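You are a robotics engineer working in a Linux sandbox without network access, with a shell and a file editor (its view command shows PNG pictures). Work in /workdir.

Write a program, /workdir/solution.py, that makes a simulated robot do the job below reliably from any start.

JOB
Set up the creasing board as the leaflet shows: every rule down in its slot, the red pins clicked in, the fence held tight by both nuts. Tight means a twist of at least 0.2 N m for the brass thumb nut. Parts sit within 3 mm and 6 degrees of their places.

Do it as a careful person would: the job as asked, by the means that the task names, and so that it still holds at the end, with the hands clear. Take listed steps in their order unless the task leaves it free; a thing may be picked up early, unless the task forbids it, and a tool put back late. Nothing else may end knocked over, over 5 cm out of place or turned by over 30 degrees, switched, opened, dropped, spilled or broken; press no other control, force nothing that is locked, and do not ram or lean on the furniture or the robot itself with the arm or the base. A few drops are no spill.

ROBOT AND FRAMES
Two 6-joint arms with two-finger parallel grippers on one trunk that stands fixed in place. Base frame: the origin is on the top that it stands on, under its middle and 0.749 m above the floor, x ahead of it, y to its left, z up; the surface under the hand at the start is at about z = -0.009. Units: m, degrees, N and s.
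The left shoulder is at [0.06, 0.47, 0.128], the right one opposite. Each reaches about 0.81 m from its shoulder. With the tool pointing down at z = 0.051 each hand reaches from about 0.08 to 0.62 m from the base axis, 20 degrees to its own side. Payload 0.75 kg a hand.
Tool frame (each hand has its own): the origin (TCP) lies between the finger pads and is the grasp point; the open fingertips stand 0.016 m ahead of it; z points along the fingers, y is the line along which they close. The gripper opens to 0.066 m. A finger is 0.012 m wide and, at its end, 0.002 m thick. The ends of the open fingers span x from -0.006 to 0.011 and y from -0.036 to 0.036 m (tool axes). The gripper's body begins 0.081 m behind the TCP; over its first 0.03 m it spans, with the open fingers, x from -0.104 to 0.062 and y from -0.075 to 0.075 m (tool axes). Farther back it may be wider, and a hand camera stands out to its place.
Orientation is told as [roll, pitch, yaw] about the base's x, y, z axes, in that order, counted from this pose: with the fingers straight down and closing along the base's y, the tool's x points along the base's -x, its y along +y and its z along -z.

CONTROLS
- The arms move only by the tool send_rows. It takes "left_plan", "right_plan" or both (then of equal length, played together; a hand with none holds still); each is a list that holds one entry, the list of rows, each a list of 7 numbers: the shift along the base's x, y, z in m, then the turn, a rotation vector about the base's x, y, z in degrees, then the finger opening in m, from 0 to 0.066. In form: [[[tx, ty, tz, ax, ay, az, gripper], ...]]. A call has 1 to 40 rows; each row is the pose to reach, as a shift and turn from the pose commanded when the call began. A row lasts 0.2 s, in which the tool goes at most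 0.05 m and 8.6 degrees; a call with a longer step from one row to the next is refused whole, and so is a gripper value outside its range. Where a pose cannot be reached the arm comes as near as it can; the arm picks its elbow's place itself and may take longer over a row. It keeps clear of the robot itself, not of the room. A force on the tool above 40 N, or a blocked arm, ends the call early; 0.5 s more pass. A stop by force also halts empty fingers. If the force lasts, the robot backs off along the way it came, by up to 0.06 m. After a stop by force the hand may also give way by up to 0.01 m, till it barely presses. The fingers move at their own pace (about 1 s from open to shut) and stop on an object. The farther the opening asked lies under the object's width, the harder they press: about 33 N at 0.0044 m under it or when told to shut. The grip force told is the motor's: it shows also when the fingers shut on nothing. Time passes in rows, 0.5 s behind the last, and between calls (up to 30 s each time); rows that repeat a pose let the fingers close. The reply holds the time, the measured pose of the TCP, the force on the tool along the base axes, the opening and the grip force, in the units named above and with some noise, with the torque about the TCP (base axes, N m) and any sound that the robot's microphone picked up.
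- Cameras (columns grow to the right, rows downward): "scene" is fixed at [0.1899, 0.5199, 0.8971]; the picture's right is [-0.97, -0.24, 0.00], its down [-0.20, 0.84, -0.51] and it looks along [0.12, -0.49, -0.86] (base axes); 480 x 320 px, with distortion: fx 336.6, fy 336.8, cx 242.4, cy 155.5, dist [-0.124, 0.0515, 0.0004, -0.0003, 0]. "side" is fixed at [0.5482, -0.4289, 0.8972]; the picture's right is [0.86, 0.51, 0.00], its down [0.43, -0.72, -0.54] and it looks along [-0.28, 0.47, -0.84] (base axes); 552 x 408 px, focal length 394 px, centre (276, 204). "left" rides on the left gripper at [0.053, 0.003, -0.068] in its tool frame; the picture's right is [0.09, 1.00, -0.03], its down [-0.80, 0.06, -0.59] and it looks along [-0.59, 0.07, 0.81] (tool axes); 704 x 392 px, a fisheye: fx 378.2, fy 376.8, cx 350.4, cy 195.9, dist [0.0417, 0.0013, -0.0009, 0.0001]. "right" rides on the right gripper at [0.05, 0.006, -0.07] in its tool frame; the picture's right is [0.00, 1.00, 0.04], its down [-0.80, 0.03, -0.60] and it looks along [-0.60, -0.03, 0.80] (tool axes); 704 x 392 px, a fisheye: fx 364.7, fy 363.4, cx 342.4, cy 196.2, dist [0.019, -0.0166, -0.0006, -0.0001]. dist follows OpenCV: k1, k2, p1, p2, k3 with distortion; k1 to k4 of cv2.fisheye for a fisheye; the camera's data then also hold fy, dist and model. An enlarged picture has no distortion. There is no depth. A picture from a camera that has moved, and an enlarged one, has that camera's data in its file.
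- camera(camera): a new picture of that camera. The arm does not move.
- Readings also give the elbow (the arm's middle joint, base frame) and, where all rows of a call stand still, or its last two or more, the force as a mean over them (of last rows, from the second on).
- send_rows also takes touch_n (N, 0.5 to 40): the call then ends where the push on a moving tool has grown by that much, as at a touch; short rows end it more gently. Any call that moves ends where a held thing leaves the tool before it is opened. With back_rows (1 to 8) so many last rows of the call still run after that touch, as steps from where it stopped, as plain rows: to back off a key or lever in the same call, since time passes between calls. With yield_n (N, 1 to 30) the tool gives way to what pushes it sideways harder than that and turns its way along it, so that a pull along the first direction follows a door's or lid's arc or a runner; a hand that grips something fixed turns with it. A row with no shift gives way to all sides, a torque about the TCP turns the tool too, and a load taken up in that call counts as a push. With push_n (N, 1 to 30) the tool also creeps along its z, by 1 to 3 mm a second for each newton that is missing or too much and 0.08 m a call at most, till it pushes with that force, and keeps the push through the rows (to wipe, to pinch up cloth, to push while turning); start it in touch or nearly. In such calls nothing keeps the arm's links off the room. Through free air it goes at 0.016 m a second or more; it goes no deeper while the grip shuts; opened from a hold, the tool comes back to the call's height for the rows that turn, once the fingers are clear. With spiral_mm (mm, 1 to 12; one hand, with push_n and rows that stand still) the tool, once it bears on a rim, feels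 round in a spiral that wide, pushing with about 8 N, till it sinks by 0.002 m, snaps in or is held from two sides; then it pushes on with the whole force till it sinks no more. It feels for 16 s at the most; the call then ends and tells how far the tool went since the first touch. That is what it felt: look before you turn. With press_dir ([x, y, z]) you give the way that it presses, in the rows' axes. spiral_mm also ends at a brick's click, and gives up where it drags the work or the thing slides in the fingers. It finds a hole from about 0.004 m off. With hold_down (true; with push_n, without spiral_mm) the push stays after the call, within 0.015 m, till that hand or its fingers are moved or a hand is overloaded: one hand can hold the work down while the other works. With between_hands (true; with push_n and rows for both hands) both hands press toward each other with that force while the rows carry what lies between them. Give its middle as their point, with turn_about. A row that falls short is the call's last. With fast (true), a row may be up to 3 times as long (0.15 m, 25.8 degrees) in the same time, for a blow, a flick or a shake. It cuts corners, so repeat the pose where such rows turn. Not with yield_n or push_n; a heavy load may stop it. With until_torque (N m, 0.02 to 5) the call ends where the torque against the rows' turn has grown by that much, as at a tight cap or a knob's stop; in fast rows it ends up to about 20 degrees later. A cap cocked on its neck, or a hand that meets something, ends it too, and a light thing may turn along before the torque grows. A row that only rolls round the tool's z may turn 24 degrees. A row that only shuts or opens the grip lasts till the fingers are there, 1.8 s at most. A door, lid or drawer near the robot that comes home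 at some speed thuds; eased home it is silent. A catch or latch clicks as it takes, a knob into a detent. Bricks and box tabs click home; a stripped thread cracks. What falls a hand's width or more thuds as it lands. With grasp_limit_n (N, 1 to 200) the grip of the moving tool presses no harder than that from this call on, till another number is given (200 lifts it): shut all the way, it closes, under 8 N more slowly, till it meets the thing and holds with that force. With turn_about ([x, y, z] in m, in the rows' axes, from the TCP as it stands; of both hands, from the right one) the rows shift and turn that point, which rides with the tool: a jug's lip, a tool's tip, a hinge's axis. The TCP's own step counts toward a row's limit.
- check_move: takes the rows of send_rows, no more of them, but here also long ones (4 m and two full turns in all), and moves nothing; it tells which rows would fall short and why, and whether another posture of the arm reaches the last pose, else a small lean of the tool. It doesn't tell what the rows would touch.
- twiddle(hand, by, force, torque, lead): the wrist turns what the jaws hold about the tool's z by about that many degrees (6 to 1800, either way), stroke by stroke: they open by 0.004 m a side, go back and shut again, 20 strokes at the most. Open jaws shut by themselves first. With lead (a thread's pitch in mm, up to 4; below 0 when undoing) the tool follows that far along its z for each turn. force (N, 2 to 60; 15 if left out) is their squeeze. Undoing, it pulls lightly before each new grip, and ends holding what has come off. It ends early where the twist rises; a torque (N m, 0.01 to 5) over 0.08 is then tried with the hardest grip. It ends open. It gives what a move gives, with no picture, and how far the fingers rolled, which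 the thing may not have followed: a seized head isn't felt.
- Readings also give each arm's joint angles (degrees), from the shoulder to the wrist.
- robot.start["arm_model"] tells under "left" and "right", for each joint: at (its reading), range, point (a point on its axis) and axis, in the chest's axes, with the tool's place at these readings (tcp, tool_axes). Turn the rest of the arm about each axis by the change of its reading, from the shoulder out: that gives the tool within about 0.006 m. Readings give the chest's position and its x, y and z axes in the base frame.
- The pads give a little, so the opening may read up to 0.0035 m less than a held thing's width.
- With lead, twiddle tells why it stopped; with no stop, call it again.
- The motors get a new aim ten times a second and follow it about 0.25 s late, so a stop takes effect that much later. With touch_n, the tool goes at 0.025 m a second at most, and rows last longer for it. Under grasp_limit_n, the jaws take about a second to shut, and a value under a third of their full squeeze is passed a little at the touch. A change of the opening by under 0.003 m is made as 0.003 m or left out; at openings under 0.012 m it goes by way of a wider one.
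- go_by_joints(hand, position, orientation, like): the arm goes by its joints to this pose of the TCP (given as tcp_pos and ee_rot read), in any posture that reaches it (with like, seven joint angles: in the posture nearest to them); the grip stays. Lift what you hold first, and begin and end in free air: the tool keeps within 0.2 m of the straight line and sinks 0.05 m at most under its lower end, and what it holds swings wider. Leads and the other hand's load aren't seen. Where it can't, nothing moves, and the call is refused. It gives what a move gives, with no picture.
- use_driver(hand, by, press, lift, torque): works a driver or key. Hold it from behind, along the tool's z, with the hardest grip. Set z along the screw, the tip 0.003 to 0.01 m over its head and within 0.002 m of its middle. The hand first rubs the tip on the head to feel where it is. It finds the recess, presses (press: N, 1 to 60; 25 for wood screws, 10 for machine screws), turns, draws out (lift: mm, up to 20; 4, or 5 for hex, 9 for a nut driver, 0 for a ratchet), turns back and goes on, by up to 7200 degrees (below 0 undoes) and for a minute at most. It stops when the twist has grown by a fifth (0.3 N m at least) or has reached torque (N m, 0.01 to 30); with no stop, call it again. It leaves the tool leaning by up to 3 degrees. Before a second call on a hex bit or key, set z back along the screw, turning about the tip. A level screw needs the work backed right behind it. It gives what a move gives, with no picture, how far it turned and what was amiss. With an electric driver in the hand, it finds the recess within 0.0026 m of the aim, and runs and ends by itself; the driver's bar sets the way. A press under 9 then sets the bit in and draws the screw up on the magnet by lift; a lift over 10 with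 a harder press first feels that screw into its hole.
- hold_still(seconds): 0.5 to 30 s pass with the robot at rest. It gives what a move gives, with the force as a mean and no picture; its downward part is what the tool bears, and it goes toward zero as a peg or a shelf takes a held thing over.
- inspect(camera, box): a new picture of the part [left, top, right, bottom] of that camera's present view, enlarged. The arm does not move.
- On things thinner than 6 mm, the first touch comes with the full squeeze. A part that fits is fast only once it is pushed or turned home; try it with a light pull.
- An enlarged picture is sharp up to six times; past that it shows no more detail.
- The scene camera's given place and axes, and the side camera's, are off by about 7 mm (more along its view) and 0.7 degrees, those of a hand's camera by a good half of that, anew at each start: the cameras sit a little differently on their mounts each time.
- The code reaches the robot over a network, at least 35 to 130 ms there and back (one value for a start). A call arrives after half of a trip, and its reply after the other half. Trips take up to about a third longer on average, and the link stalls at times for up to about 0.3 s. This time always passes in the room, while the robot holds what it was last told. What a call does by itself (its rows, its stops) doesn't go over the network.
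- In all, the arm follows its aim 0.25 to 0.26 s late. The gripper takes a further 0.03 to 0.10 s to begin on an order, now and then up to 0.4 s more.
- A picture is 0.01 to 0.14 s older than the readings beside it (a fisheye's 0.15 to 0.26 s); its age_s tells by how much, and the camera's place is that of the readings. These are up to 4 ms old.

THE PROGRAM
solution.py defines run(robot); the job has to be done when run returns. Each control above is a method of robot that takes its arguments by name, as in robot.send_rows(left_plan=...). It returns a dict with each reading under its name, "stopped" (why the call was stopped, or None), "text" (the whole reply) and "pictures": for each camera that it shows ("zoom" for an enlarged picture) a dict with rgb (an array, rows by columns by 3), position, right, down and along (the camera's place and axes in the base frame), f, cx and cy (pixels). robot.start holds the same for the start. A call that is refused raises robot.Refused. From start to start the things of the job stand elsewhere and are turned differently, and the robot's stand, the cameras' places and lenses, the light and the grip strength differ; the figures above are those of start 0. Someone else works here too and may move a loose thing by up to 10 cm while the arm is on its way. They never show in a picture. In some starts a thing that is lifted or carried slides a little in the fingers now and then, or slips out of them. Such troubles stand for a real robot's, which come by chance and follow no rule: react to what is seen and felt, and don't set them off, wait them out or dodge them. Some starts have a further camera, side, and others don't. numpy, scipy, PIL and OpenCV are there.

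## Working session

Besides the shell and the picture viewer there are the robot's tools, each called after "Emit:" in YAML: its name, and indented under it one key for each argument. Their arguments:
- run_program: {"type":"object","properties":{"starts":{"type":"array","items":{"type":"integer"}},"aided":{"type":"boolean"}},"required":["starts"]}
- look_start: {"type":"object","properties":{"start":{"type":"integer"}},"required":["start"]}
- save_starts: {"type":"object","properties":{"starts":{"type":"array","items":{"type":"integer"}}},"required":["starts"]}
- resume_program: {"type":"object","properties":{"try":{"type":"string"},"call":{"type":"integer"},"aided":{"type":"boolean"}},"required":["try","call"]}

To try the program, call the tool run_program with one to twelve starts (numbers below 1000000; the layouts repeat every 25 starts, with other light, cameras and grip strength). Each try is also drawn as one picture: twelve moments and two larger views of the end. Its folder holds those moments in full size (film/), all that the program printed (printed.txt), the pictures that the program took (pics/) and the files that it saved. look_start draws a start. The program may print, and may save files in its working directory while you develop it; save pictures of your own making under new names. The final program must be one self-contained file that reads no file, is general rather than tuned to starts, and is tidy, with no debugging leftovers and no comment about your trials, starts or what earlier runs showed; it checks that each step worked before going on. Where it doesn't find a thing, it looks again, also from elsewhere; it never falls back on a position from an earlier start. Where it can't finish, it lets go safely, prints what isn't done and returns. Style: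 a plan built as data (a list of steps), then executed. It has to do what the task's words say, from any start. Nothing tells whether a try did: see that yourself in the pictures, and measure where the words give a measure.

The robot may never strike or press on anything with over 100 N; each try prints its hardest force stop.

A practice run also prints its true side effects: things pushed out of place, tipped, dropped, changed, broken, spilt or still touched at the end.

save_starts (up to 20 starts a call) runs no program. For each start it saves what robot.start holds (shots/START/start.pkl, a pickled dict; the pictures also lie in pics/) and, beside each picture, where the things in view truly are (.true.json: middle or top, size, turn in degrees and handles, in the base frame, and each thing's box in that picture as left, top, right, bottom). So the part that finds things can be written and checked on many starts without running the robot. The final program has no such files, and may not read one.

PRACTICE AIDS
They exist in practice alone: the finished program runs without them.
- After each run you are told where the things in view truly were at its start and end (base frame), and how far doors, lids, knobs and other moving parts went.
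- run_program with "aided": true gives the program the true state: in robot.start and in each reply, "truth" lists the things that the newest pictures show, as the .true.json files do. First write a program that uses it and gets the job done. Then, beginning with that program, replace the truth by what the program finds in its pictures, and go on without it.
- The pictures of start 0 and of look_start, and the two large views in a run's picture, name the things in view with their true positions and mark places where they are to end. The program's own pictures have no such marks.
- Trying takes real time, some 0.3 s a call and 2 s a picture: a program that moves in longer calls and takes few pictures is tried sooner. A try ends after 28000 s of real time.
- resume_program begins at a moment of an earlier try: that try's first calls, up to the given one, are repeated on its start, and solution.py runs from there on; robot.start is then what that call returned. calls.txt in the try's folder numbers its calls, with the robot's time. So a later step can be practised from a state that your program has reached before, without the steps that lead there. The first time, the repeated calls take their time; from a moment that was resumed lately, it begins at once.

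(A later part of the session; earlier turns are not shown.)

```bash
cd /workdir; cat src/50_calibration.py src/60_bench.py
```

```text
# ------------------------------------------------------------------------------------- calibration

ERROR_SPREAD = np.r_[mm(5, 5, 5), 0.3, 0.3, 0.3, 0.7, 0.5, 0.5, 3, 3, 3, mm(3, 3, 7), 0.5, 0.5, 0.5]
ERROR_PROBE = 0.01
# Hand poses counted along the way from the shoulder to the board: back, aside, height, yaw, lean, roll.
CALIBRATION_VIEWS = [(0.26, 0.10, 0.13, -20, -28, 0), (0.20, -0.08, 0.24, 20, -15, 0),
                     (0.08, 0.00, 0.24, 60, 15, 20), (0.04, 0.00, 0.14, 150, 0, 0),
                     (0.00, -0.04, 0.11, 80, 0, 0), (0.03, 0.00, 0.11, 0, 0, 0),
                     (0.08, 0.00, 0.24, -60, 15, -20), (0.04, 0.00, 0.14, -150, 0, 0),
                     (0.00, 0.04, 0.11, -80, 0, 0)]


class Calibration:
    """Least squares for the errors of the arms (stand, joint zeros, camera bracket) and the board's pose."""

    def __init__(self, arms, board):
        self.arms = arms
        self.prior = np.r_[np.zeros(18 * len(arms)), board[:3, 3], heading(board[:3, 0])]
        self.scale = np.r_[np.tile(ERROR_SPREAD, len(arms)), 0.1, 0.1, 0.05, 20]
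        self.state = self.prior.copy()
        self.sightings = []

    def board(self, state=None):
        state = self.state if state is None else state
        return flat(state[-4:-1], state[-1])

    def add(self, arm, picture, fit, fingers=False):
        floor = spread(0.1, 0.1, 0.15, 0.15) if fingers else spread(0.15, 0.15, 0.05, 0.05)
        covariance = inv(fit.information + np.diag(spread(50, 50, 20, 20) ** -2)) + np.diag(floor ** 2)
        root, seen = inv(np.linalg.cholesky(covariance)), inv(fit.pose) @ picture.pose
        own, joints = 18 * self.arms.index(arm) + np.arange(18), picture.joints

        def residual(state):
            tool = np.eye(4) if fingers else inv(arm.tool_at(joints, state[own])) @ self.board(state)
            return root @ untwist(seen @ inv(arm.bracket(state[own])) @ tool)

        self.sightings.append((residual, np.r_[own, -4:0]))
        return self.solve()

    def solve(self):
        """Updates the arms and tells how badly the worst sighting fits, in standard deviations."""
        probes = np.diag(self.scale * ERROR_PROBE)
        for _ in range(3):
            normal, gradient, worst = np.eye(len(self.state)), (self.state - self.prior) / self.scale, 0.0
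            for residual, columns in self.sightings:
                value = residual(self.state)
                slopes = np.zeros((6, len(self.state)))
                for column in columns:
                    slopes[:, column] = (residual(self.state + probes[column])
                                         - residual(self.state - probes[column])) / (2 * ERROR_PROBE)
                normal += slopes.T @ slopes
                gradient += slopes.T @ value
                worst = max(worst, norm(value))
            self.state = self.state - self.scale * np.linalg.solve(normal, gradient)
        for arm, errors in zip(self.arms, self.state[:-4].reshape(-1, 18)):
            arm.errors = errors
        return worst


def first_sight_of_board(arm):
    for x, y, yaw in ((0.30, 0.12, 0), (0.26, 0.04, -60), (0.34, 0.10, -150), (0.30, 0.28, 0)):
        arm.move(hand([x, y * arm.mirror, 0.28], yaw * arm.mirror))
        picture = arm.look()
        fit = find_board(picture, BOARD_HEIGHT, spread(30, 30, 6, 6))
        if fit:
            return picture, fit
    raise Trouble(f"the {arm.side} camera does not find the board")


def calibration_poses(arm, board):
    bearing = board[:3, 3] - arm.chain.shoulder
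    over = flat(arm.chain.shoulder * [1, 1, 0], heading(bearing)) @ shift(min(norm(bearing[:2]) - 0.03, 0.52) * X)
    side = arm.mirror
    for back, aside, height, yaw, lean, roll in CALIBRATION_VIEWS:
        position = apply(over, [-back, aside * side, board[2, 3] + height])
        position[0] = np.clip(position[0], 0.21, 0.36)
        pose = hand(position, heading(bearing) + yaw * side, lean, roll * side)
        if arm.reaches(pose):
            yield pose


def calibrate(arms):
    """Calibrates both arms and gives the board's pose."""
    calibration = None
    for arm in arms:
        picture, fit = first_sight_of_board(arm)
        arm.measure_stiction()
        calibration = calibration or Calibration(arms, fit.pose)
        calibration.add(arm, picture, fit)
        for pose in calibration_poses(arm, calibration.board()):
            arm.move(pose)
            picture = arm.look(calibration.board()[:3, 3], 0.19)
            fit = fit_edges([picture], woodiness, board_edges, calibration.board(), spread(15, 15, 3, 3), (16, 10, 5, 3, 2.5))
            dbg('view', arm.side, fit.matched, fit.support, six(untwist(inv(calibration.board()) @ fit.pose)))
            if fit.support < 0.85 or fit.matched < 50:
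                fit = find_board(picture, calibration.board()[2, 3], spread(30, 30, 6, 6))
            if fit and calibration.add(arm, picture, fit) > 9:
                raise Trouble("the board moved while the arms were being calibrated")
        for opening in (0.03, OPEN):
            arm.grip(opening)
            picture = arm.look(arm.pose[:3, 3], 0.06)
            picture.hidden[:] = 0
            fit = fit_edges([picture], brightness, lambda eye: finger_edges(arm.width), picture.pose @ inv(arm.bracket()),
                            spread(2, 2, 1, 1), (12, 8, 4, 2.5))
            dbg('fingers', arm.side, fit.matched, fit.support, six(untwist(arm.bracket() @ inv(picture.pose) @ fit.pose)))
            if fit.support > 0.6:
                w = calibration.add(arm, picture, fit, fingers=True)
                dbg('worst', w)
        dbg('errors', six(arm.errors[:6]), arm.errors[6:12], six(arm.errors[12:]), calibration.state[-4:] * [1000, 1000, 1000, 1])
        arm.finger_margin = 3
        arm.move(shift(0.08 * Z) @ arm.pose)
        arm.park()
    note(errors=[a.errors for a in arms], board=calibration.board(), mounts=[a.mount for a in arms])
    return calibration.board()
# --------------------------------------------------------------------------------------- the bench

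CRUISE = 0.10
CLUTTER = 0.05
LEAFLET_SLOPE = 1.9
LEAFLET_ZONE = grid((0.39, -0.6), (0.80, 0.7), 0.005)
SURVEY = [(0.27, 0.17, 0), (0.38, 0.20, 0), (0.24, 0.20, -165), (0.30, 0.36, 0),
          (0.30, 0.04, -80), (0.50, 0.33, 0), (0.12, 0.16, -90), (0.30, 0.40, 130)]
FINGER_POINTS = corners(mm(-10, -30, -20), mm(10, 30, 10))
BODY_POINTS = np.vstack([corners(mm(x, -y, -150), mm(x, y, z)) for x, y, z in (
    (75, 22, -58), (55, 45, -70), (25, 75, -81), (-25, 75, -81), (-65, 45, -81), (-104, 25, -81), (-130, 25, -110))])


@dataclass(eq=False)
class Place:
    """Where a part sits in the board's frame, and how far above that it first meets the board."""
    kind: Kind
    pose: np.ndarray
    entry: float = 0.0


class Bench:
    """What is known of the bench, with the means to move about over it and to look at it."""

    def __init__(self, robot):
        self.arms = [Arm(robot, side) for side in ("left", "right")]
        self.board = self.holder = None
        self.table = 0.0
        self.leaflet_foot = np.ones(LEAFLET_ZONE.shape[1])
        self.filled = []
        self.last_seen = {}

    def survey(self):
        for arm in self.arms[::-1]:
            arm.park()
        self.board = Block("board", BOARD_HALF, SLOTS, board_edges, calibrate(self.arms))
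        self.table = self.board.pose[2, 3] - BOARD_HEIGHT
        self.holder = Block("rule holder", HOLDER_HALF, HOLDER_SLOTS, holder_edges, None)
        pictures = []
        for arm, y in zip(self.arms[::-1], (-0.12, 0.26)):
            self.travel(arm, hand([0.30, y, 0.26], 0, -18))
            pictures.append(arm.look())
        self.map_leaflet(pictures)

    def map_leaflet(self, pictures):
        """Finds, for each y, the x at which the foot of a standing leaflet begins."""
        paper, bare = np.zeros((2, *LEAFLET_ZONE.shape[:2]), bool)
        for picture in pictures:
            hues = picture.channel(chroma)
            ground, seen = picture.read(hues, picture.project(grid((0.2, -0.5), (0.5, 0.6), 0.005) + self.table * Z))
            ground = ground[seen]
            ground = np.median(ground[ground[:, 0] > np.percentile(ground[:, 0], 60)], 0)
            found, seen = picture.read(hues, picture.project(LEAFLET_ZONE + self.table * Z))
            loss = ground[0] - found[..., 0]
            bare |= seen & (loss < 2.5)
            paper |= seen & (loss > 2.5) & (found[..., 1] < ground[1] + 20)
        paper = ndimage.binary_opening(paper & ~bare, np.ones((2, 5)))
        ahead = ndimage.uniform_filter(paper * 1.0, (21, 3), origin=(-10, 0))
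        self.leaflet_foot = ndimage.minimum_filter(np.where(paper & (ahead > 0.5), LEAFLET_ZONE[..., 0], 1.0).min(0), 9)
        note(paper=paper, foot=self.leaflet_foot)

    def other(self, arm):
        return self.arms[arm is self.arms[0]]

    def room(self, pose):
        """How far a hand at this pose keeps from the leaflet, the robot's trunk and what lies about."""
        points = apply(pose, np.vstack([BODY_POINTS, FINGER_POINTS]))
        heights = points[:, 2] - self.table
        trunk = norm(points[:, :2], axis=1) - np.where(heights < 0.115, 0.062, 0.04)
        beyond = points[:, 0] - np.interp(points[:, 1], LEAFLET_ZONE[0, :, 1], self.leaflet_foot)
        leaflet = (heights - LEAFLET_SLOPE * beyond) / np.hypot(1, LEAFLET_SLOPE)
        return min(trunk.min(), leaflet.min(), heights[:len(BODY_POINTS)].min() - CLUTTER + 0.02)

    def travel(self, arm, goal, alone=True):
        """Takes the hand to the goal over everything on the bench and round the leaflet and the trunk."""
        if alone:
            self.park(self.other(arm))
        start, end = arm.joints, arm.joints_for(goal)
        here, there = arm.pose[:3, 3], goal[:3, 3]
        legs = int(max(norm((there - here)[:2]) / 0.1, abs(end - start).max() / 25) + 0.85)
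        refuge = np.array([0.24, 0.18 * arm.mirror, max(here[2], there[2], 0.2)])
        way = []
        for share in np.linspace(0, 1, legs + 1) if legs else ():
            pose = arm.tool_at(start + share * (end - start))
            pose[:3, 3] = np.maximum(here + share * (there - here), [-1, -1, self.table + CRUISE])
            for _ in range(30):
                if arm.reaches(pose, -4) and self.room(pose) > 0.02:
                    way.append(pose)
                    break
                pose[:3, 3] += 0.006 * unit(refuge - pose[:3, 3])
        arm.move(*way, goal)

    def park(self, arm):
        if not arm.parked:
            arm.opening = arm.opening if arm.load else OPEN
            self.travel(arm, hand(PARKING * [1, arm.mirror, 1], -20 * arm.mirror, 5), alone=False)
            arm.park()

    def vantage(self, arm, target, distance, sidestep):
        """A pose from which, and from a sidestep to either side of which, the camera sees the target."""
        bearing = heading(target - arm.chain.shoulder)
        options = [(abs(lean) + abs(yaw) / 6, hand(target, bearing + yaw, lean) @ shift([-0.025, 0, -distance]))
                   for yaw in range(-150, 151, 30) for lean in (0, -8, 8, -16, 16, -24, 24, -32, 32, -40)]
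        for _, pose in sorted(options, key=lambda option: option[0]):
            ends = [shift(side * sidestep) @ pose for side in (-1, 1)]
            if all(arm.reaches(end, 2) and self.room(end) > 0.025 for end in ends):
                return pose
        raise Trouble(f"the {arm.side} camera cannot get a view")

    def nearest_arm(self, point):
        """The arm to look at a point with; one that is already out is preferred."""
        return min(self.arms, key=lambda arm: max(norm(point - arm.chain.shoulder), 0.62) + 0.01 * arm.parked)

    def view(self, arm, target, distance, size, sidestep=0 * X):
        """One picture of the target, or with a sidestep two."""
        pose, pictures = self.vantage(arm, target, distance, sidestep), []
        arm.opening = arm.opening if arm.load else OPEN
        for side in (-1, 1) if sidestep.any() else (0,):
            self.travel(arm, shift(side * sidestep) @ pose)
            pictures.append(arm.look(target, size))
        return pictures

    def stereo(self, kind, point, across=None):
        arm = self.nearest_arm(point)
        across = unit(np.cross(Z, point - arm.chain.shoulder)) if across is None else across
        return self.view(arm, point, 0.09 + 1.1 * kind.radius, 0.05 + kind.radius, 0.045 * across)

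    def wide_views(self, first):
        """Pictures of the whole bench, one at a time."""
        for arm in (first, self.other(first)):
            for x, y, yaw in SURVEY:
                pose = hand([x, y * arm.mirror, 0.26], yaw * arm.mirror, 5)
                if arm.reaches(pose) and self.room(pose) > 0.025:
                    arm.opening = arm.opening if arm.load else OPEN
                    self.travel(arm, pose)
                    yield arm.look()

    def fit_block(self, block, picture, guess, leeway, reaches):
        if block is self.board:
            solids = [solid for place in self.filled for solid in place.kind.at(guess @ place.pose)]
        else:
            solids = [self.board.top()]
        return fit_edges([picture.without(solids)], woodiness, block.edges, guess, leeway, reaches)

    def track(self, block, picture):
        """Brings a block's pose up to date from a picture; false if it is no longer about there."""
        fit = self.fit_block(block, picture, block.pose, spread(3, 0.3, 0.05, 1), (12, 7, 4, 2.5))
        dbg('track', block.name, fit.matched, fit.support, six(difference(fit.pose, block.pose)))
        if fit.support < 0.7 or fit.matched < 15:
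            return False
        block.pose = flat(fit.pose[:3, 3], heading(fit.pose[:3, 0]))
        return True

    def rediscover(self, block, picture):
        height = self.table + (BOARD_HEIGHT if block is self.board else HOLDER_HEIGHT)
        guess = match_wooden(picture.without([] if block is self.board else [self.board.top()]), height, block.half, block.slots)
        if block.pose is not None and guess[:3, 0] @ block.pose[:3, 0] < 0:
            guess = guess @ turn(Z, 180)
        fit = self.fit_block(block, picture, guess, spread(10, 0.3, 0.05, 4), (18, 12, 8, 5, 3, 2.5))
        dbg('rediscover', block.name, fit.matched, fit.support, fit.pose[:3, 3] * 1000, heading(fit.pose[:3, 0]))
        if fit.support > 0.65 and fit.matched > 35:
            block.pose = flat(fit.pose[:3, 3], heading(fit.pose[:3, 0]))
            return True
        return False

    def locate(self, block, arm=None):
        """Looks where the block is now: first where it was, then all over the bench."""
        wide_views = self.wide_views(arm or self.arms[0])
        for _ in range(4):
            if block.pose is not None:
                middle = block.pose[:3, 3]
                picture, = self.view(arm or self.nearest_arm(middle), middle, 1.1 * norm(block.half), norm(block.half) + 0.04)
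                if self.track(block, picture):
                    return
                if self.rediscover(block, picture):
                    continue
            if not any(self.rediscover(block, picture) for picture in wide_views):
                break
        raise Trouble(f"the {block.name} is not to be found")

    def at_rest(self, kind, pose):
        """Takes the small errors out of the pose of a part that lies or stands on a level surface."""
        axes = np.vstack([np.eye(3), -np.eye(3)] + [symmetry[:3, 1] for symmetry in kind.symmetries])
        up = max(axes @ pose[:3, :3].T, key=lambda axis: axis[2])
        if up[2] < np.cos(np.radians(7) * min(1, 0.03 / kind.radius)):
            return pose
        level = twist(np.r_[0, 0, 0, np.degrees(np.cross(up, Z))]) @ pose
        level[:3, 3] = pose[:3, 3]
        bottom = np.vstack(kind.at(level))[:, 2].min() - self.table
        gap = min((bottom - height for height in (0, 0.008, BOARD_HEIGHT)), key=abs)
        return lifted(level, -gap) if abs(gap) < 0.003 else level

    def leads(self, picture, kind):
        """The points at which a wide picture shows something of the part's colour and size."""
        mask = np.uint8((picture.channel(kind.shade) > 1.2 * kind.least_shade) & (picture.hidden == 0))
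        count, _, stats, middles = cv2.connectedComponentsWithStats(cv2.morphologyEx(mask, cv2.MORPH_OPEN, np.ones((3, 3))))
        leads = []
        for area, middle in zip(stats[1:, cv2.CC_STAT_AREA], middles[1:]):
            ray = picture.ray(middle)
            point = picture.eye + ray * (self.table + 0.012 - picture.eye[2]) / min(ray[2], -0.01)
            if ray[2] > -0.5 or point[0] > np.interp(point[1], LEAFLET_ZONE[0, :, 1], self.leaflet_foot) + 0.03:
                continue
            expected = np.count_nonzero(picture.silhouette(np.vstack(kind.at(shift(point)))))
            misfit = abs(np.log(area / (expected + 1)))
            if misfit < 0.9 and not self.is_filled(kind, picture, middle):
                leads.append((misfit, point))
        dbg('leads', kind.name, [(round(m, 2), p * 1000) for m, p in leads])
        return [point for _, point in sorted(leads, key=lambda lead: lead[0])]

    def is_filled(self, kind, picture, pixel):
        """Whether the pixel shows a part of this kind that is in its place already."""
        return any(norm(np.cross((self.board.pose @ place.pose)[:3, 3] - picture.eye, picture.ray(pixel))) < 0.012
                   for place in self.filled if place.kind is kind)

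    def find_coloured(self, kind):
        points = (point for picture in self.wide_views(self.arms[1]) for point in self.leads(picture, kind))
        refuted = []
        for point in itertools.chain([self.last_seen.pop(kind)] if kind in self.last_seen else [], points):
            if all(norm(point - other) > 0.015 for other in refuted):
                pictures = self.stereo(kind, point)
                pose = pose_from_stereo(pictures, kind, point)
                if pose is not None and not self.is_filled(kind, pictures[0], pictures[0].project(pose[:3, 3])):
                    return self.at_rest(kind, pose), pictures
                refuted.append(point)
        raise Trouble(f"no loose {kind.name} is to be seen")

    def examine(self, kind, pose, leeway):
        """The pose of a part that stands half sunk about where it is expected, or None."""
        pictures = self.stereo(kind, pose[:3, 3], pose[:3, 1])
        fit = fit_part(pictures, kind.top_edges, pose, leeway)
        note(examine=kind.name, pose=pose, fit=fit.pose, support=fit.support)
        dbg('examine', kind.name, fit.matched, fit.support, six(untwist(inv(pose) @ fit.pose)))
        return fit.pose if fit.support > 0.3 else None

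    def find_rule(self, kind):
        if kind in self.last_seen:
            return self.last_seen.pop(kind), []
        self.locate(self.holder)
        for length, slot in self.stock:
            if RULES[length] is kind:
                self.stock = [row for row in self.stock if row[1] is not slot]
                pose = self.holder.pose @ lifted(slot, 0.003)
                self.examine(kind, pose, np.r_[mm(0.5, 1, 0.5), 3, 0.2, 0.3])
                return pose, []
        raise Trouble(f"no loose {kind.name} is to be seen")

    stock = HOLDER_SLOTS

    def find(self, kind):
        """The pose of a part of this kind that is not yet in its place, and pictures of it."""
        return self.find_rule(kind) if kind in RULES.values() else self.find_coloured(kind)
```

```bash
cd /workdir; cat src/70_handling.py src/90_plan.py; cat build.py
```

```text
# ---------------------------------------------------------------------------------- choosing holds

RULE_PLACES = [Place(RULES[length], slot, 0.012) for length, slot in SLOTS]
PIN_PLACES = [Place(PIN, shift(hole + 0.010 * Z), 0.010) for hole in PIN_HOLES]
FENCE_PLACE = Place(FENCE, shift(np.mean(STUDS, 0) + 0.009 * Z), STUD_HEIGHT)
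NUT_PLACES = [Place(NUT, shift(stud + 0.025 * Z), STUD_HEIGHT - 0.018) for stud in STUDS]
# Where a part can wait for the other hand or for a better hold.
STOPOVERS = (RULE_PLACES + [Place(NUT, shift(mm(x, -20, 7))) for x in (-108, -40, 0, 40, 108)]
             + [Place(FENCE, shift(mm(0, y, 21))) for y in (-94, -40, 0)]
             + [Place(PIN, flat(mm(x, -20, 15), yaw) @ turn(Y, 40)) for x in (-35, 35) for yaw in (0, 180)])
STOPOVER_COST = 24
HOVER = 0.035
NO_WAY = (np.inf, None)


@dataclass(eq=False)
class Load:
    """A part in a hand: its pose in the tool frame as it was last seen, and the hold that was meant."""
    kind: Kind
    pose: np.ndarray
    hold: Hold


def awkwardness(bench, arm, tool, rise):
    """A cost, about in degrees of lean, of coming straight down to this tool pose."""
    lean = 180 - tilt(tool)
    if lean > 42 or not arm.reaches(lifted(tool, rise), -2):
        return np.inf
    joints, room = arm.joints_for(tool), bench.room(tool)
    if room < 0 or abs(joints[5]) > 162 or not arm.reaches(tool):
        return np.inf
    return lean + 0.02 * abs(joints[5]) + 1.2 * max(0, 42 - joints[2]) + 1500 * max(0, 0.02 - room)


def crowding(pictures, kind, pose):
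    """Makes a function that tells how much of the fingers' way down no picture shows to be free."""
    maps = []
    for picture in pictures:
        hues = cv2.GaussianBlur(picture.channel(chroma), (0, 0), 2)
        own = np.any([picture.silhouette(solid, 5) for solid in kind.at(pose)], 0)
        near = np.any([picture.silhouette(solid, 50) for solid in kind.at(pose)], 0) & ~own
        maps.append(np.float32(own | (norm(hues - np.median(hues[near], 0), axis=2) < 10)))

    def cost(tool, opening):
        heights = np.array([3, 12, 25, 45])
        points = np.array([corners(mm(-4 - 0.36 * h, 0, 15.5 - h), mm(11 + 0.2 * h, 4 + 0.44 * h, 15.5 - h)) for h in heights])
        points = apply(tool, np.hstack([(points + opening / 2 * Y) * [1, side, 1] for side in (-1, 1)]))
        free = [np.multiply(*picture.read(image, picture.project(points))) for picture, image in zip(pictures, maps)]
        return (1 - np.max(free, 0)).mean(1) @ [120, 70, 40, 25] if free else 0.0

    return cost


def opening_for(hold):
    return max(hold.width + 0.014, 0.02)


def best_seat(bench, arm, place, tool):
    """The cheapest of the part's equal poses in a place, for a tool pose in the part's frame."""
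    poses = [bench.board.pose @ place.pose @ symmetry for symmetry in place.kind.symmetries]
    weight = 3 if place in NUT_PLACES else 1
    return min(((weight * awkwardness(bench, arm, pose @ tool, place.entry + HOVER), pose) for pose in poses), key=first)


def best_grasp(bench, arm, kind, pose, hold, crowded=None):
    """The cheapest of the part's equal poses to take it at."""
    best = NO_WAY
    for symmetry in kind.symmetries:
        tool = pose @ symmetry @ hold.tool
        cost = hold.cost + 0.3 * awkwardness(bench, arm, tool, HOVER)
        if cost < best[0]:
            best = min(best, (cost + (crowded(tool, opening_for(hold)) if crowded else 0), pose @ symmetry), key=first)
    return best


def best_transfer(bench, kind, pose, place, crowded=None):
    """The cost, and the arm, hold and part's pose, of the cheapest way for one hand to bring a part to a place."""
    best = NO_WAY
    for hold, arm in itertools.product(kind.holds, bench.arms):
        if hold.handover is None:
            cost, grasped = best_grasp(bench, arm, kind, pose, hold, crowded)
            if cost < best[0]:
                best = min(best, (cost + best_seat(bench, arm, place, hold.tool)[0], (arm, hold, grasped)), key=first)
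    return best


def next_leg(bench, pose, place, pictures):
    """How to take the part, and where to: straight to its place, to a stopover, or to the other hand."""
    kind = place.kind
    crowded = crowding(pictures, kind, pose)
    options = [(*best_transfer(bench, kind, pose, place, crowded), place)]
    for stopover in STOPOVERS:
        free = stopover.kind is kind and stopover is not place and stopover not in bench.filled
        if free and min(options, key=first)[0] > STOPOVER_COST:
            cost, way = best_transfer(bench, kind, pose, stopover, crowded)
            if way and kind is not PIN:
                cost += best_transfer(bench, kind, bench.board.pose @ stopover.pose, place)[0]
            options.append((cost + STOPOVER_COST, way, stopover))
    for hold, arm in itertools.product(kind.holds, bench.arms):
        if hold.handover is not None:
            cost, grasped = best_grasp(bench, arm, kind, pose, hold, crowded)
            seats = [best_seat(bench, bench.other(arm), place, other.tool)[0] for other in kind.holds[:len(LEANS)]]
            options.append((cost + min(seats + [100]), (arm, hold, grasped), None))
    cost, way, target = min(options, key=first)
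    if cost == np.inf:
        raise Trouble(f"no hand can get at the {kind.name}")
    dbg('leg', cost, way[0].side, kind.holds.index(way[1]), 'handover' if target is None else 'place' if target is place else target.pose[:3, 3] * 1000)
    return (*way, target)


# ---------------------------------------------------------------------------------------- handling

MISSES = [mm(x, y, 0) for x, y in ((0, 0), (0, 0), (1.5, 0), (-1.5, 0), (0, 1.2), (0, -1.2), (3, 0), (-3, 0))]


def centred(pose, hold):
    """A part's pose in the tool frame once the closing fingers have squared it up between them."""
    motion = untwist(pose @ hold.tool)
    return twist(motion * [1, 0, 1, 0, 1, 0]) @ inv(hold.tool)


def close_on(arm, kind, pose, hold):
    arm.grip(0.0)
    dbg('close', arm.width * 1000, six(untwist(inv(arm.pose) @ pose @ hold.tool)))
    if not max(hold.width - 0.0035, 0.0003) < arm.width < hold.width + 0.0015:
        arm.grip(opening_for(hold))
        raise Trouble(f"the fingers did not get the {kind.name}")
    arm.load = Load(kind, centred(inv(arm.pose) @ pose, hold), hold)


def pick(bench, arm, kind, pose, hold):
    arm.opening = opening_for(hold)
    bench.travel(arm, lifted(pose @ hold.tool, HOVER))
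    swing = np.degrees(0.0007 / kind.radius)
    up = abs(pose[2, :3])
    leeway = np.r_[MM * (1.2 - up), swing * (0.1 + up)]
    fit = fit_part([arm.look(pose[:3, 3], kind.radius + 0.04)], kind.top_edges if hold.handover is None else kind.edges, pose, leeway)
    note(hover=kind.name, pose=pose, fit=fit.pose, support=fit.support)
    dbg('hover', fit.matched, fit.support, six(difference(fit.pose, pose)))
    if kind not in RULES.values():
        if fit.support < 0.4:
            raise Trouble(f"the {kind.name} is no longer where it was")
        pose = fit.pose
    grasp = pose @ hold.tool
    arm.move(lifted(grasp, 0.02), pace=0.008)
    if arm.creep(grasp) > 0.003:
        raise Trouble(f"the fingers do not get down beside the {kind.name}")
    close_on(arm, kind, pose, hold)
    arm.move(lifted(arm.pose, 0.022), pace=0.005)


def release(arm):
    """Lets the arm go slack, opens the fingers and lifts them off."""
    arm.move(arm.pose, free=False)
    arm.grip(opening_for(arm.load.hold))
    arm.load = None
    arm.move(lifted(arm.pose, 0.025), pace=0.008)


def see_load(arm):
    """Looks how the part sits in the fingers now."""
    load = arm.load
    expected = arm.pose @ load.pose
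    closing = abs(load.pose[1, :3])
    leeway = np.r_[MM * (2.2 - 2 * closing), 0.7 + 3 * closing]
    fit = fit_part([arm.look(expected[:3, 3], load.kind.radius + 0.025)], load.kind.edges, expected, leeway)
    note(load=load.kind.name, pose=expected, fit=fit.pose, support=fit.support)
    dbg('load', arm.width * 1000, fit.matched, fit.support, six(untwist(inv(expected) @ fit.pose)))
    if fit.support > 0.5 and load.kind not in RULES.values():
        load.pose = inv(arm.pose) @ fit.pose


def meeting(bench, giver, place):
    """Where the part is to be held out, and the hold by which the other hand takes it."""
    taker, load = bench.other(giver), giver.load
    side = load.hold.tool[:3, 2]
    yaws = [90 * round(heading(side) / 90) + turned for turned in (-90, 90)]
    takes = [hold for yaw in yaws for hold in holds(hand(load.hold.handover, yaw), load.kind.holds[0].width / MM, LEANS)]
    best = NO_WAY
    for take in takes:
        cost = min(best_seat(bench, taker, place, take.tool)[0], 280 - tilt(take.tool))
        for bearing in range(30, 151, 15) if cost < best[0] else ():
            part = flat([0.25, 0, bench.table + 0.14], bearing * taker.mirror) @ turn(Y, 45) @ turn(Z, -heading(side))
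            offer, reach = part @ inv(load.pose), part @ take.tool
            poses = (giver, offer), (giver, offer @ shift(-0.07 * Z)), (taker, reach), (taker, reach @ shift(-0.07 * Z))
            margin = min(np.minimum(arm.joints_for(pose) - JOINT_LOW, JOINT_HIGH - arm.joints_for(pose)).min() for arm, pose in poses)
            if margin > 5 and min(bench.room(pose) for _, pose in poses) > 0.02:
                best = min(best, (cost + max(0, 25 - margin), (offer, take)), key=first)
    if best[1] is None:
        raise Trouble("the hands cannot meet")
    return best[1]


def hand_over(bench, giver, place):
    """Passes a part that is held from the side to the other hand, which takes it from above."""
    taker, load = bench.other(giver), giver.load
    offer, take = meeting(bench, giver, place)
    bench.travel(giver, offer)
    see_load(giver)
    pose = giver.pose @ load.pose
    taker.opening = opening_for(take)
    bench.travel(taker, pose @ take.tool @ shift(-0.07 * Z), alone=False)
    picture = taker.look(pose[:3, 3], load.kind.radius + 0.03)
    picture = picture.without([apply(giver.pose, solid) for solid in finger_solids(giver.width)], 6)
    fit = fit_part([picture], load.kind.edges, pose, spread(1.5, 0.5, 1, 0.5))
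    dbg('offered', fit.matched, fit.support, six(untwist(inv(pose) @ fit.pose)))
    pose = fit.pose if fit.support > 0.45 else pose
    grasp = pose @ take.tool
    taker.move(grasp @ shift(-0.028 * Z), pace=0.012)
    if taker.creep(grasp, grasp[:3, 2], push=22) > 0.003:
        raise Trouble("the taking hand was held up")
    close_on(taker, load.kind, pose, take)
    giver.grip(opening_for(load.hold))
    giver.load = None
    giver.move(giver.pose @ shift(-0.02 * Z), giver.pose @ shift(-0.07 * Z), pace=0.012)
    return taker


def insert(bench, arm, place):
    """Lowers the held part until it has entered its place, and gives the tool's pose for its seat."""
    load = arm.load
    _, pose = best_seat(bench, arm, place, inv(load.pose))
    target = inv(bench.board.pose) @ pose
    for miss in MISSES:
        bench.travel(arm, lifted(bench.board.pose @ target @ inv(load.pose), place.entry + HOVER))
        see_load(arm)
        if not bench.track(bench.board, arm.look().without(load.kind.at(arm.pose @ load.pose), 8)):
            bench.locate(bench.board, arm)
            bench.travel(arm, lifted(bench.board.pose @ target @ inv(load.pose), place.entry + HOVER))
        seat = bench.board.pose @ target @ shift(miss) @ inv(load.pose)
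        arm.move(lifted(seat, place.entry + 0.017), pace=0.008)
        left = arm.creep(lifted(seat, -0.004)) - 0.004
        dbg('INSERT', load.kind.name, left * 1000)
        if left < max(place.entry - 0.0015, 0.004):
            return seat
        arm.move(lifted(arm.pose, 0.015), pace=0.008)
    raise Trouble(f"the {load.kind.name} does not go into its place")


def set_down(bench, arm, place, seat):
    release(arm)


def click_in(bench, arm, place, seat):
    """Presses a pin home: by the fingers that hold it and, if they slip, with their tips on its head."""
    arm.sounds = ""
    for push in range(12, 32, 3):
        if "snap" in arm.sounds or arm.creep(lifted(seat, -0.002), push=push, stride=0.002) < MM:
            break
    release(arm)
    if "snap" not in arm.sounds:
        arm.grip(0.0)
        top = apply(bench.board.pose @ place.pose, PIN.top * Z)
        press = shift(top - apply(seat, mm(3, 0, 15.5))) @ seat
        arm.move(lifted(press, 0.035), lifted(press, 0.02), pace=0.008)
        for push in range(12, 38, 3):
            if "snap" in arm.sounds or arm.creep(lifted(press, -0.002), push=push, stride=0.002) < MM:
                break
        arm.move(lifted(arm.pose, 0.02), pace=0.008)
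    dbg('CLICK', arm.sounds)


def screw_tight(bench, arm, place, seat):
    """Runs a nut down its stud, stroke by stroke, and tightens it."""
    hold = arm.load.hold
    nut = flat((arm.pose @ arm.load.pose)[:3, 3], heading((arm.pose @ arm.load.pose)[:3, 0]))

    def tool(angle):
        return nut @ turn(Z, angle) @ hold.tool

    def limit(step):
        angle = 0
        while arm.reaches(lifted(tool(angle + step), 0.004), 2) and abs(angle) < 330:
            angle += step
        return angle

    for stroke in range(40):
        end = limit(-5)
        try:
            arm.move(*[lifted(tool(angle), end / 360 * MM) for angle in np.linspace(0, end, 2 - end // 6)], free=False, until_torque=0.12)
        except Stopped:
            dbg('stopped', six(difference(arm.pose, seat)), arm.torque)
            for k in range(14):
                arm.send([arm.aim + np.linalg.solve(arm.chain.jacobian(arm.joints), [0, 0, 0, 0, 0, -2])])
                dbg('tighten', arm.aim[5], arm.joints[5], arm.torque, arm.width * 1000)
            break
        nut = flat((arm.pose @ inv(hold.tool))[:3, 3], heading(nut[:3, 0]) + end)
        dbg('stroke', end, (nut[:3, 3] - (bench.board.pose @ place.pose)[:3, 3]) * 1000, arm.torque, arm.force)
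        arm.grip(opening_for(hold))
        back = limit(5) // 30 * 30
        arm.move(*[tool(angle) for angle in np.linspace(0, back, 2 + back // 25)])
        fit = fit_part([arm.look(nut[:3, 3], 0.04)], NUT.top_edges, nut @ turn(Z, back), spread(1, 0.7, 0.2, 2))
        dbg('nut', fit.support, six(untwist(inv(nut @ turn(Z, back)) @ fit.pose)))
        nut = flat(fit.pose[:3, 3], heading(fit.pose[:3, 0]))
        if norm(difference(tool(0), arm.pose)[:3]) > 0.0012:
            arm.move(tool(0))
        close_on(arm, NUT, nut, hold)
    release(arm)


def install(bench, place, finish):
    """Finds a part and brings it to its place, by way of stopovers or the other hand if need be."""
    kind = place.kind
    for _ in range(4):
        pose, pictures = bench.find(kind)
        arm, hold, pose, target = next_leg(bench, pose, place, pictures)
        pick(bench, arm, kind, pose, hold)
        if target is None:
            arm, target = hand_over(bench, arm, place), place
        seat = insert(bench, arm, target)
        if target is place:
            return finish(bench, arm, place, seat)
        release(arm)
        bench.last_seen[kind] = bench.board.pose @ target.pose if kind in RULES.values() else (bench.board.pose @ target.pose)[:3, 3]
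# ---------------------------------------------------------------------------------------- the plan

@dataclass
class Step:
    name: str
    place: Place
    finish: object


def make_plan(bench):
    """The leaflet's steps. Among equal parts, the place farthest from the rule holder's side comes first."""
    def distance(place):
        return -norm((bench.board.pose @ place.pose)[:3, 3] - bench.arms[0].chain.shoulder)

    stages = [([place for place in RULE_PLACES if place.kind is RULES[length]], set_down) for length in (LONG, MEDIUM, SHORT)]
    stages += [(PIN_PLACES, click_in), ([FENCE_PLACE], set_down), (NUT_PLACES, screw_tight)]
    return [Step(f"{place.kind.name} {number} of {len(places)}", place, finish)
            for places, finish in stages for number, place in enumerate(sorted(places, key=distance), 1)]


def run(robot):
    bench = Bench(robot)
    bench.survey()
    for step in make_plan(bench):
        for attempt in range(2):
            dbg('STEP', step.name, attempt)
            try:
                install(bench, step.place, step.finish)
                bench.filled.append(step.place)
                bench.locate(bench.board)
                bench.examine(step.place.kind, bench.board.pose @ step.place.pose, np.r_[mm(0.7, 1, 2), 2, 1, 8 if step.place.kind is NUT else 0.5])
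                break
            except (Trouble, robot.Refused) as trouble:
                dbg('TROUBLE', trouble)
                for arm in bench.arms:
                    if not arm.parked:
                        arm.look()
                        arm.grip(arm.width + 0.014 if arm.width < 0.04 else OPEN)
                        arm.load = None
                        arm.move(arm.pose @ shift(-0.03 * Z))
                for arm in bench.arms:
                    bench.park(arm)
                if step.place.kind in RULES.values():
                    break
    for arm in bench.arms:
        bench.park(arm)
"""build.py [exp/x.py] -> dev solution.py ; build.py final -> clean solution.py"""
import sys,glob,re
def source(exp=None,final=False):
    s='\n\n'.join(open(f).read() for f in sorted(glob.glob('/workdir/src/*.py')))
    if final: return ''.join(l for l in s.splitlines(True) if not re.match(r'\s*(dbg|note)\(',l) and '#dev' not in l)
    return s+('\n\n'+open(exp).read() if exp else '')+open('/workdir/tools/dev.py').read()
if __name__=='__main__':
    a=sys.argv[1] if len(sys.argv)>1 else None
    s=source(final=True) if a=='final' else source(a)
    compile(s,'solution.py','exec'); open('/workdir/solution.py','w').write(s); print(len(s.splitlines()),'lines')
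```

```bash
cd /workdir; cat tools/dev.py tools/rp.py tools/resume.py tools/tru.py tools/shw.py tools/show.py; ls runs tools exp; du -sh runs/* | tail -12
```

```text
# ---- development recorder
import pickle as _pickle, traceback as _tb
class Rec:
    def __init__(s, robot):
        s.r = robot; s.Refused = robot.Refused; s.start = robot.start; s.n = 0; s.log = [('start', {}, robot.start)]
    def __getattr__(s, name):
        def f(**k):
            s.n += 1
            try: r = getattr(s.r, name)(**k)
            except s.Refused as e:
                s.log.append((name, k, dict(refused=str(e)))); dbg('REFUSED', name, e); raise
            c = dict(r); c['pictures'] = {n: {a: b for a, b in p.items() if a != 'rgb'} for n, p in (r.get('pictures') or {}).items()}
            s.log.append((name, k, c))
            extra = {a: b for a, b in r.items() if a not in s.start and a != 'truth' and 'joints allow' not in a and 'mean force' not in a and 'stop' not in a and b is not None}
            if extra and name not in ('inspect', 'camera'): dbg('   !', str(extra)[:300])
            if r.get('stopped'): dbg('   STOP', r['stopped'])
            return r
        return f
_REC = None; _LINES = []; _NOTES = []
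np.set_printoptions(precision=2, suppress=True, linewidth=200)
def dbg(*a):
    line = '%4d ' % (_REC.n if _REC else 0) + ' '.join('%.2f' % x if isinstance(x, float) else str(x) for x in a); _LINES.append(line)
    if globals().get('ECHO'): print(line)
def note(**k): _NOTES.append(dict(k, n=_REC.n if _REC else 0))
def six(v): return np.r_[v[:3] * 1000, v[3:]]
_run = globals().get('experiment') or run
def run(robot):
    global _REC
    _REC = Rec(robot); t0 = time.process_time()
    try: _run(_REC)
    except Exception:
        dbg(_tb.format_exc()); print(_tb.format_exc()[-600:])
    finally:
        dbg('cpu', time.process_time() - t0)
        if not globals().get('ECHO'):
            _pickle.dump(_REC.log, open('log.pkl', 'wb')); _pickle.dump(_NOTES, open('notes.pkl', 'wb')); open('dbg.txt', 'w').write('\n'.join(_LINES) + '\n')
"""from rp import * : loads src/* into this namespace; Replay(run) fake robot"""
import sys,glob,pickle,os
sys.path.insert(0,'/workdir'); sys.path.insert(0,'/workdir/tools')
if os.path.exists('/workdir/v/a.png'): os.remove('/workdir/v/a.png')
from build import source
from m import mont,plot
ECHO=True
_s=source(os.environ.get('EXP')).replace("_run = globals().get('experiment') or run","_run = globals().get('experiment') or globals().get('run')"); open('/tmp/sol.py','w').write(_s)
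exec(compile(_s,'/tmp/sol.py','exec'))
def rdir(r): return r if os.path.isdir(r) else sorted(glob.glob(f'/workdir/runs/*{r}'))[-1]
def img(r,n):
    return cv2.imread(picmap(r)[n])[:,:,::-1].copy()
import functools
@functools.cache
def picmap(r):
    fs=sorted((f for f in glob.glob(f'{rdir(r)}/pics/*.png') if '/000_' not in f),key=lambda f:int(os.path.basename(f).split('_')[0]))
    return dict(zip([i for i,l in enumerate(log(r)) if i and l[2].get('pictures')],fs))
@functools.cache
def log(r): return pickle.load(open(rdir(r)+'/log.pkl','rb'))
def notes(r): return pickle.load(open(rdir(r)+'/notes.pkl','rb'))
class End(BaseException): pass
class Replay:
    class Refused(Exception): pass
    def __init__(s,r): s.d=rdir(r); s.log=log(r); s.start=s.log[0][2]; s.n=0
    def __getattr__(s,name):
        def f(**k):
            s.n+=1
            if s.n>=len(s.log) or s.log[s.n][0]!=name: raise End(f'replay ends at {s.n}: {name}')
            r=dict(s.log[s.n][2])
            if 'refused' in r: raise s.Refused(r['refused'])
            r['pictures']={n:dict(p,rgb=img(s.d,s.n)) for n,p in r['pictures'].items()}
            return r
        return f
time.sleep=lambda s:None
def u8(a): return np.ascontiguousarray(np.clip(a,0,255).astype(np.uint8))
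def gray(a,lo=None,hi=None):
    a=np.asarray(a,float); lo=a.min() if lo is None else lo; hi=a.max() if hi is None else hi
    return np.repeat(u8((a-lo)/(hi-lo+1e-9)*255)[...,None],3,2)
def dots(im,uv,col=(255,0,255),r=1):
    for p in np.reshape(uv,(-1,2)):
        if abs(p).max()<5000: cv2.circle(im,(int(round(p[0]*16)),int(round(p[1]*16))),int(r*16),col,-1,cv2.LINE_AA,4)
    return im
def up(a): return np.ascontiguousarray(a[::-1,::-1])
class Run:
    """calibrated access to the pictures of a run"""
    def __init__(s,r,cal=None):
        s.r=r; s.L=log(r); s.R=Replay(r); s.N=notes(r); c=[n for n in notes(cal or r) if 'errors' in n][-1]
        if cal: s.R.start=log(cal)[0][2]
        s.A={h:Arm(s.R,h) for h in('left','right')}; s.board=c['board']; s.n0=0 if cal else c['n']; s.table=s.board[2,3]-0.018
        for a,e in zip(s.A.values(),c['errors']): a.errors=e; a.finger_margin=3
        s.pics=[n for n in picmap(r) if n>s.n0]
    def at(s,n):
        while 'left_tcp_pos' not in s.L[n][2]: n-=1
        for a in s.A.values(): a.read(s.L[n][2])
    def pic(s,n):
        s.at(n); s.R.n=n-1; s.arm=s.A[s.L[n][1]['camera']]; return s.arm.look()
def crop(p,P,half,size=260,pts=None,im=None):
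    """crop round world point P, half in metres; pts: world points to mark"""
    c=p.project(P); k=size/2/(half*p.focal/apply(inv(p.pose),P)[2]); M=np.array([[k,0,size/2-k*c[0]],[0,k,size/2-k*c[1]]])
    o=cv2.warpAffine(u8(p.rgb) if im is None else im,M,(size,size),flags=cv2.INTER_CUBIC)
    if pts is not None: dots(o,(p.project(pts)-c)*k+size/2)
    return o
def moves(r):
    """(n, side, q before, q after, aim rows) for every send_rows, from the log alone"""
    L=log(r); A={h:Arm(Replay(r),h) for h in('left','right')}; C={}; out=[]
    for n,(name,k,rep) in enumerate(L):
        if 'left_tcp_pos' not in rep: continue
        for h,a in A.items():
            q0=a.joints; a.read(rep)
            if name=='go_by_joints' and k['hand']==h: o=k['orientation']; C[h]=hand(k['position'],o[2],o[1],o[0])
            elif name=='send_rows' and h+'_plan' in k and h in C:
                aims=[a.chain.inverse(C[h])]
                for row in k[h+'_plan'][0]:
                    P=twist(np.r_[0,0,0,row[3:6]])@C[h]; P[:3,3]=C[h][:3,3]+row[:3]; aims.append(a.chain.inverse(P))
                C[h]=P
                if rep['stopped'] or len(k)>1 and set(k)-{h+'_plan','grasp_limit_n'}: del C[h]
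                else: out.append((n,h,q0,a.joints,np.array(aims)))
            elif name=='twiddle' and k['hand']==h: C.pop(h,0)
    return out
"""resume.py exp/x.py run call : builds a dev solution.py whose resumed(robot) gives a Bench as it was at that call"""
import sys; sys.path.insert(0,'/workdir/tools')
from rp import *
import base64
exp,r,call=sys.argv[1],sys.argv[2],int(sys.argv[3])
L=log(r); N=[n for n in notes(r) if n['n']<=call]
A={h:Arm(Replay(r),h) for h in('left','right')}; C={h:a.chain.forward(a.aim) for h,a in A.items()}; O={h:OPEN for h in A}; K={h:False for h in A}
for name,k,rep in L[1:call+1]:
    if 'left_tcp_pos' not in rep: continue
    for h,a in A.items():
        a.read(rep)
        if name=='go_by_joints' and k['hand']==h: o=k['orientation']; C[h]=hand(k['position'],o[2],o[1],o[0]); K[h]=True
        elif name=='send_rows' and h+'_plan' in k:
            row=k[h+'_plan'][0][-1]; P=twist(np.r_[0,0,0,row[3:6]])@C[h]; P[:3,3]=C[h][:3,3]+row[:3]; O[h]=row[6]; K[h]=False
            C[h]=a.chain.forward(a.joints) if rep['stopped'] else P
c=[n for n in N if 'errors' in n][-1]
start=dict(L[0][2]); start['pictures']={n:{a:b for a,b in p.items() if a!='rgb'} for n,p in start['pictures'].items()}; start.pop('truth',0)
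def last(key,default=None): return ([n[key] for n in N if key in n] or [default])[-1]
S=dict(start=start,errors=c['errors'],board=last('board'),holder=last('holder'),table=c['board'][2,3]-0.018,foot=last('foot'),aims=[A[h].chain.inverse(C[h]) for h in A],openings=list(O.values()),parked=list(K.values()),stiction=last('stiction'))
pre=f'''
import pickle as _p, base64 as _b
_S=_p.loads(_b.b64decode({base64.b64encode(pickle.dumps(S))!r}))
def resumed(robot):
    now=robot.start; robot.start=_S['start']; robot.log[0]=('start',{{}},_S['start']); bench=Bench(robot)
    if 'left_tcp_pos' not in now: now=robot.hold_still(seconds=0.5)
    for i,a in enumerate(bench.arms):
        a.errors=_S['errors'][i]; a.aim=_S['aims'][i]; a.opening=_S['openings'][i]; a.parked=_S['parked'][i]; a.finger_margin=3; a.read(now)
        if _S['stiction'] is not None: a.stiction=_S['stiction'][i]
    bench.board=Block("board",BOARD_HALF,SLOTS,board_edges,_S['board']); bench.holder=Block("rule holder",HOLDER_HALF,HOLDER_SLOTS,holder_edges,_S['holder'])
    bench.table=_S['table']; bench.leaflet_foot=_S['foot']
    note(errors=_S['errors'],board=_S['board'],foot=_S['foot'],stiction=_S['stiction'])
    return bench
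'''
open('/tmp/exp_resumed.py','w').write(pre+open(exp).read())
s=source('/tmp/exp_resumed.py'); compile(s,'solution.py','exec'); open('/workdir/solution.py','w').write(s); print('ok',len(s.splitlines()))
"""tru.py run first last word..: true poses at the pictures"""
import sys; sys.path.insert(0,'/workdir/tools')
from rp import *
r=sys.argv[1]; L=log(r); last=None
for n in range(int(sys.argv[2]),min(len(L),int(sys.argv[3])+1)):
    t=L[n][2].get('truth')
    if t and L[n][2].get('pictures'):
        s=' '.join(f"{x['name'][:9]}{[round(v*1000) for v in x['centre']]} y{x.get('yaw')} t{x.get('tilt')}" for x in t if any(w in x['name'] for w in sys.argv[4:]))
        if s!=last: print(n,s)
        last=s
"""shw.py cols scale run:n,n,n run:n.. : montage of given pictures"""
import sys; sys.path.insert(0,'/workdir/tools')
from rp import *
ims=[]
for a in sys.argv[3:]:
    r,ns=a.split(':')
    for n in map(int,ns.split(',')): ims.append(cv2.putText(up(img(r,n)),f'{r.split("start")[-1]}:{n}',(10,690),0,1.6,(255,255,0),3))
mont(ims,int(sys.argv[1]),'/workdir/v/a.png',float(sys.argv[2]))
"""show.py run first last [cols scale]: montage of the pictures taken in calls first..last"""
import sys; sys.path.insert(0,'/workdir/tools')
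from rp import *
r=sys.argv[1]; ns=[n for n in picmap(r) if int(sys.argv[2])<=n<=int(sys.argv[3])]
ims=[cv2.putText(up(img(r,n)),str(n),(10,690),0,1.6,(255,255,0),3) for n in ns]
cols=int(sys.argv[4]) if len(sys.argv)>4 else min(5,len(ims))
mont(ims,cols,'/workdir/v/a.png',float(sys.argv[5]) if len(sys.argv)>5 else min(0.6,1.9/cols))
exp:
base.py
cal.py
close.py
desc.py
fn.py
pfn.py
rule.py
survey.py
tight.py

runs:
003_start5
004_start3
005_start3
007_start1
007_start20
007_start3
008_start2
009_start14
010_start14
011_start14
012_start16
013_start0
013_start14
013_start2
013_start3
013_start4
013_start5
014_start10
014_start17
014_start5
015_start9
016_start14
017_start10
017_start17
017_start19
018_start13
018_start19
018_start3
019_start1
019_start19
020_start0
020_start13
020_start14
020_start2
020_start22
020_start5
021_start13
022_start14
023_start14
024_start14

tools:
aims.py
am.py
base.py
bfit.py
cam.py
dev.py
jj.py
m.py
resume.py
rp.py
show.py
shw.py
tr.py
tru.py
28M	runs/019_start1
39M	runs/019_start19
122M	runs/020_start0
103M	runs/020_start13
116M	runs/020_start14
129M	runs/020_start2
129M	runs/020_start22
103M	runs/020_start5
7.8M	runs/021_start13
9.6M	runs/022_start14
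8.1M	runs/023_start14
14M	runs/024_start14
```

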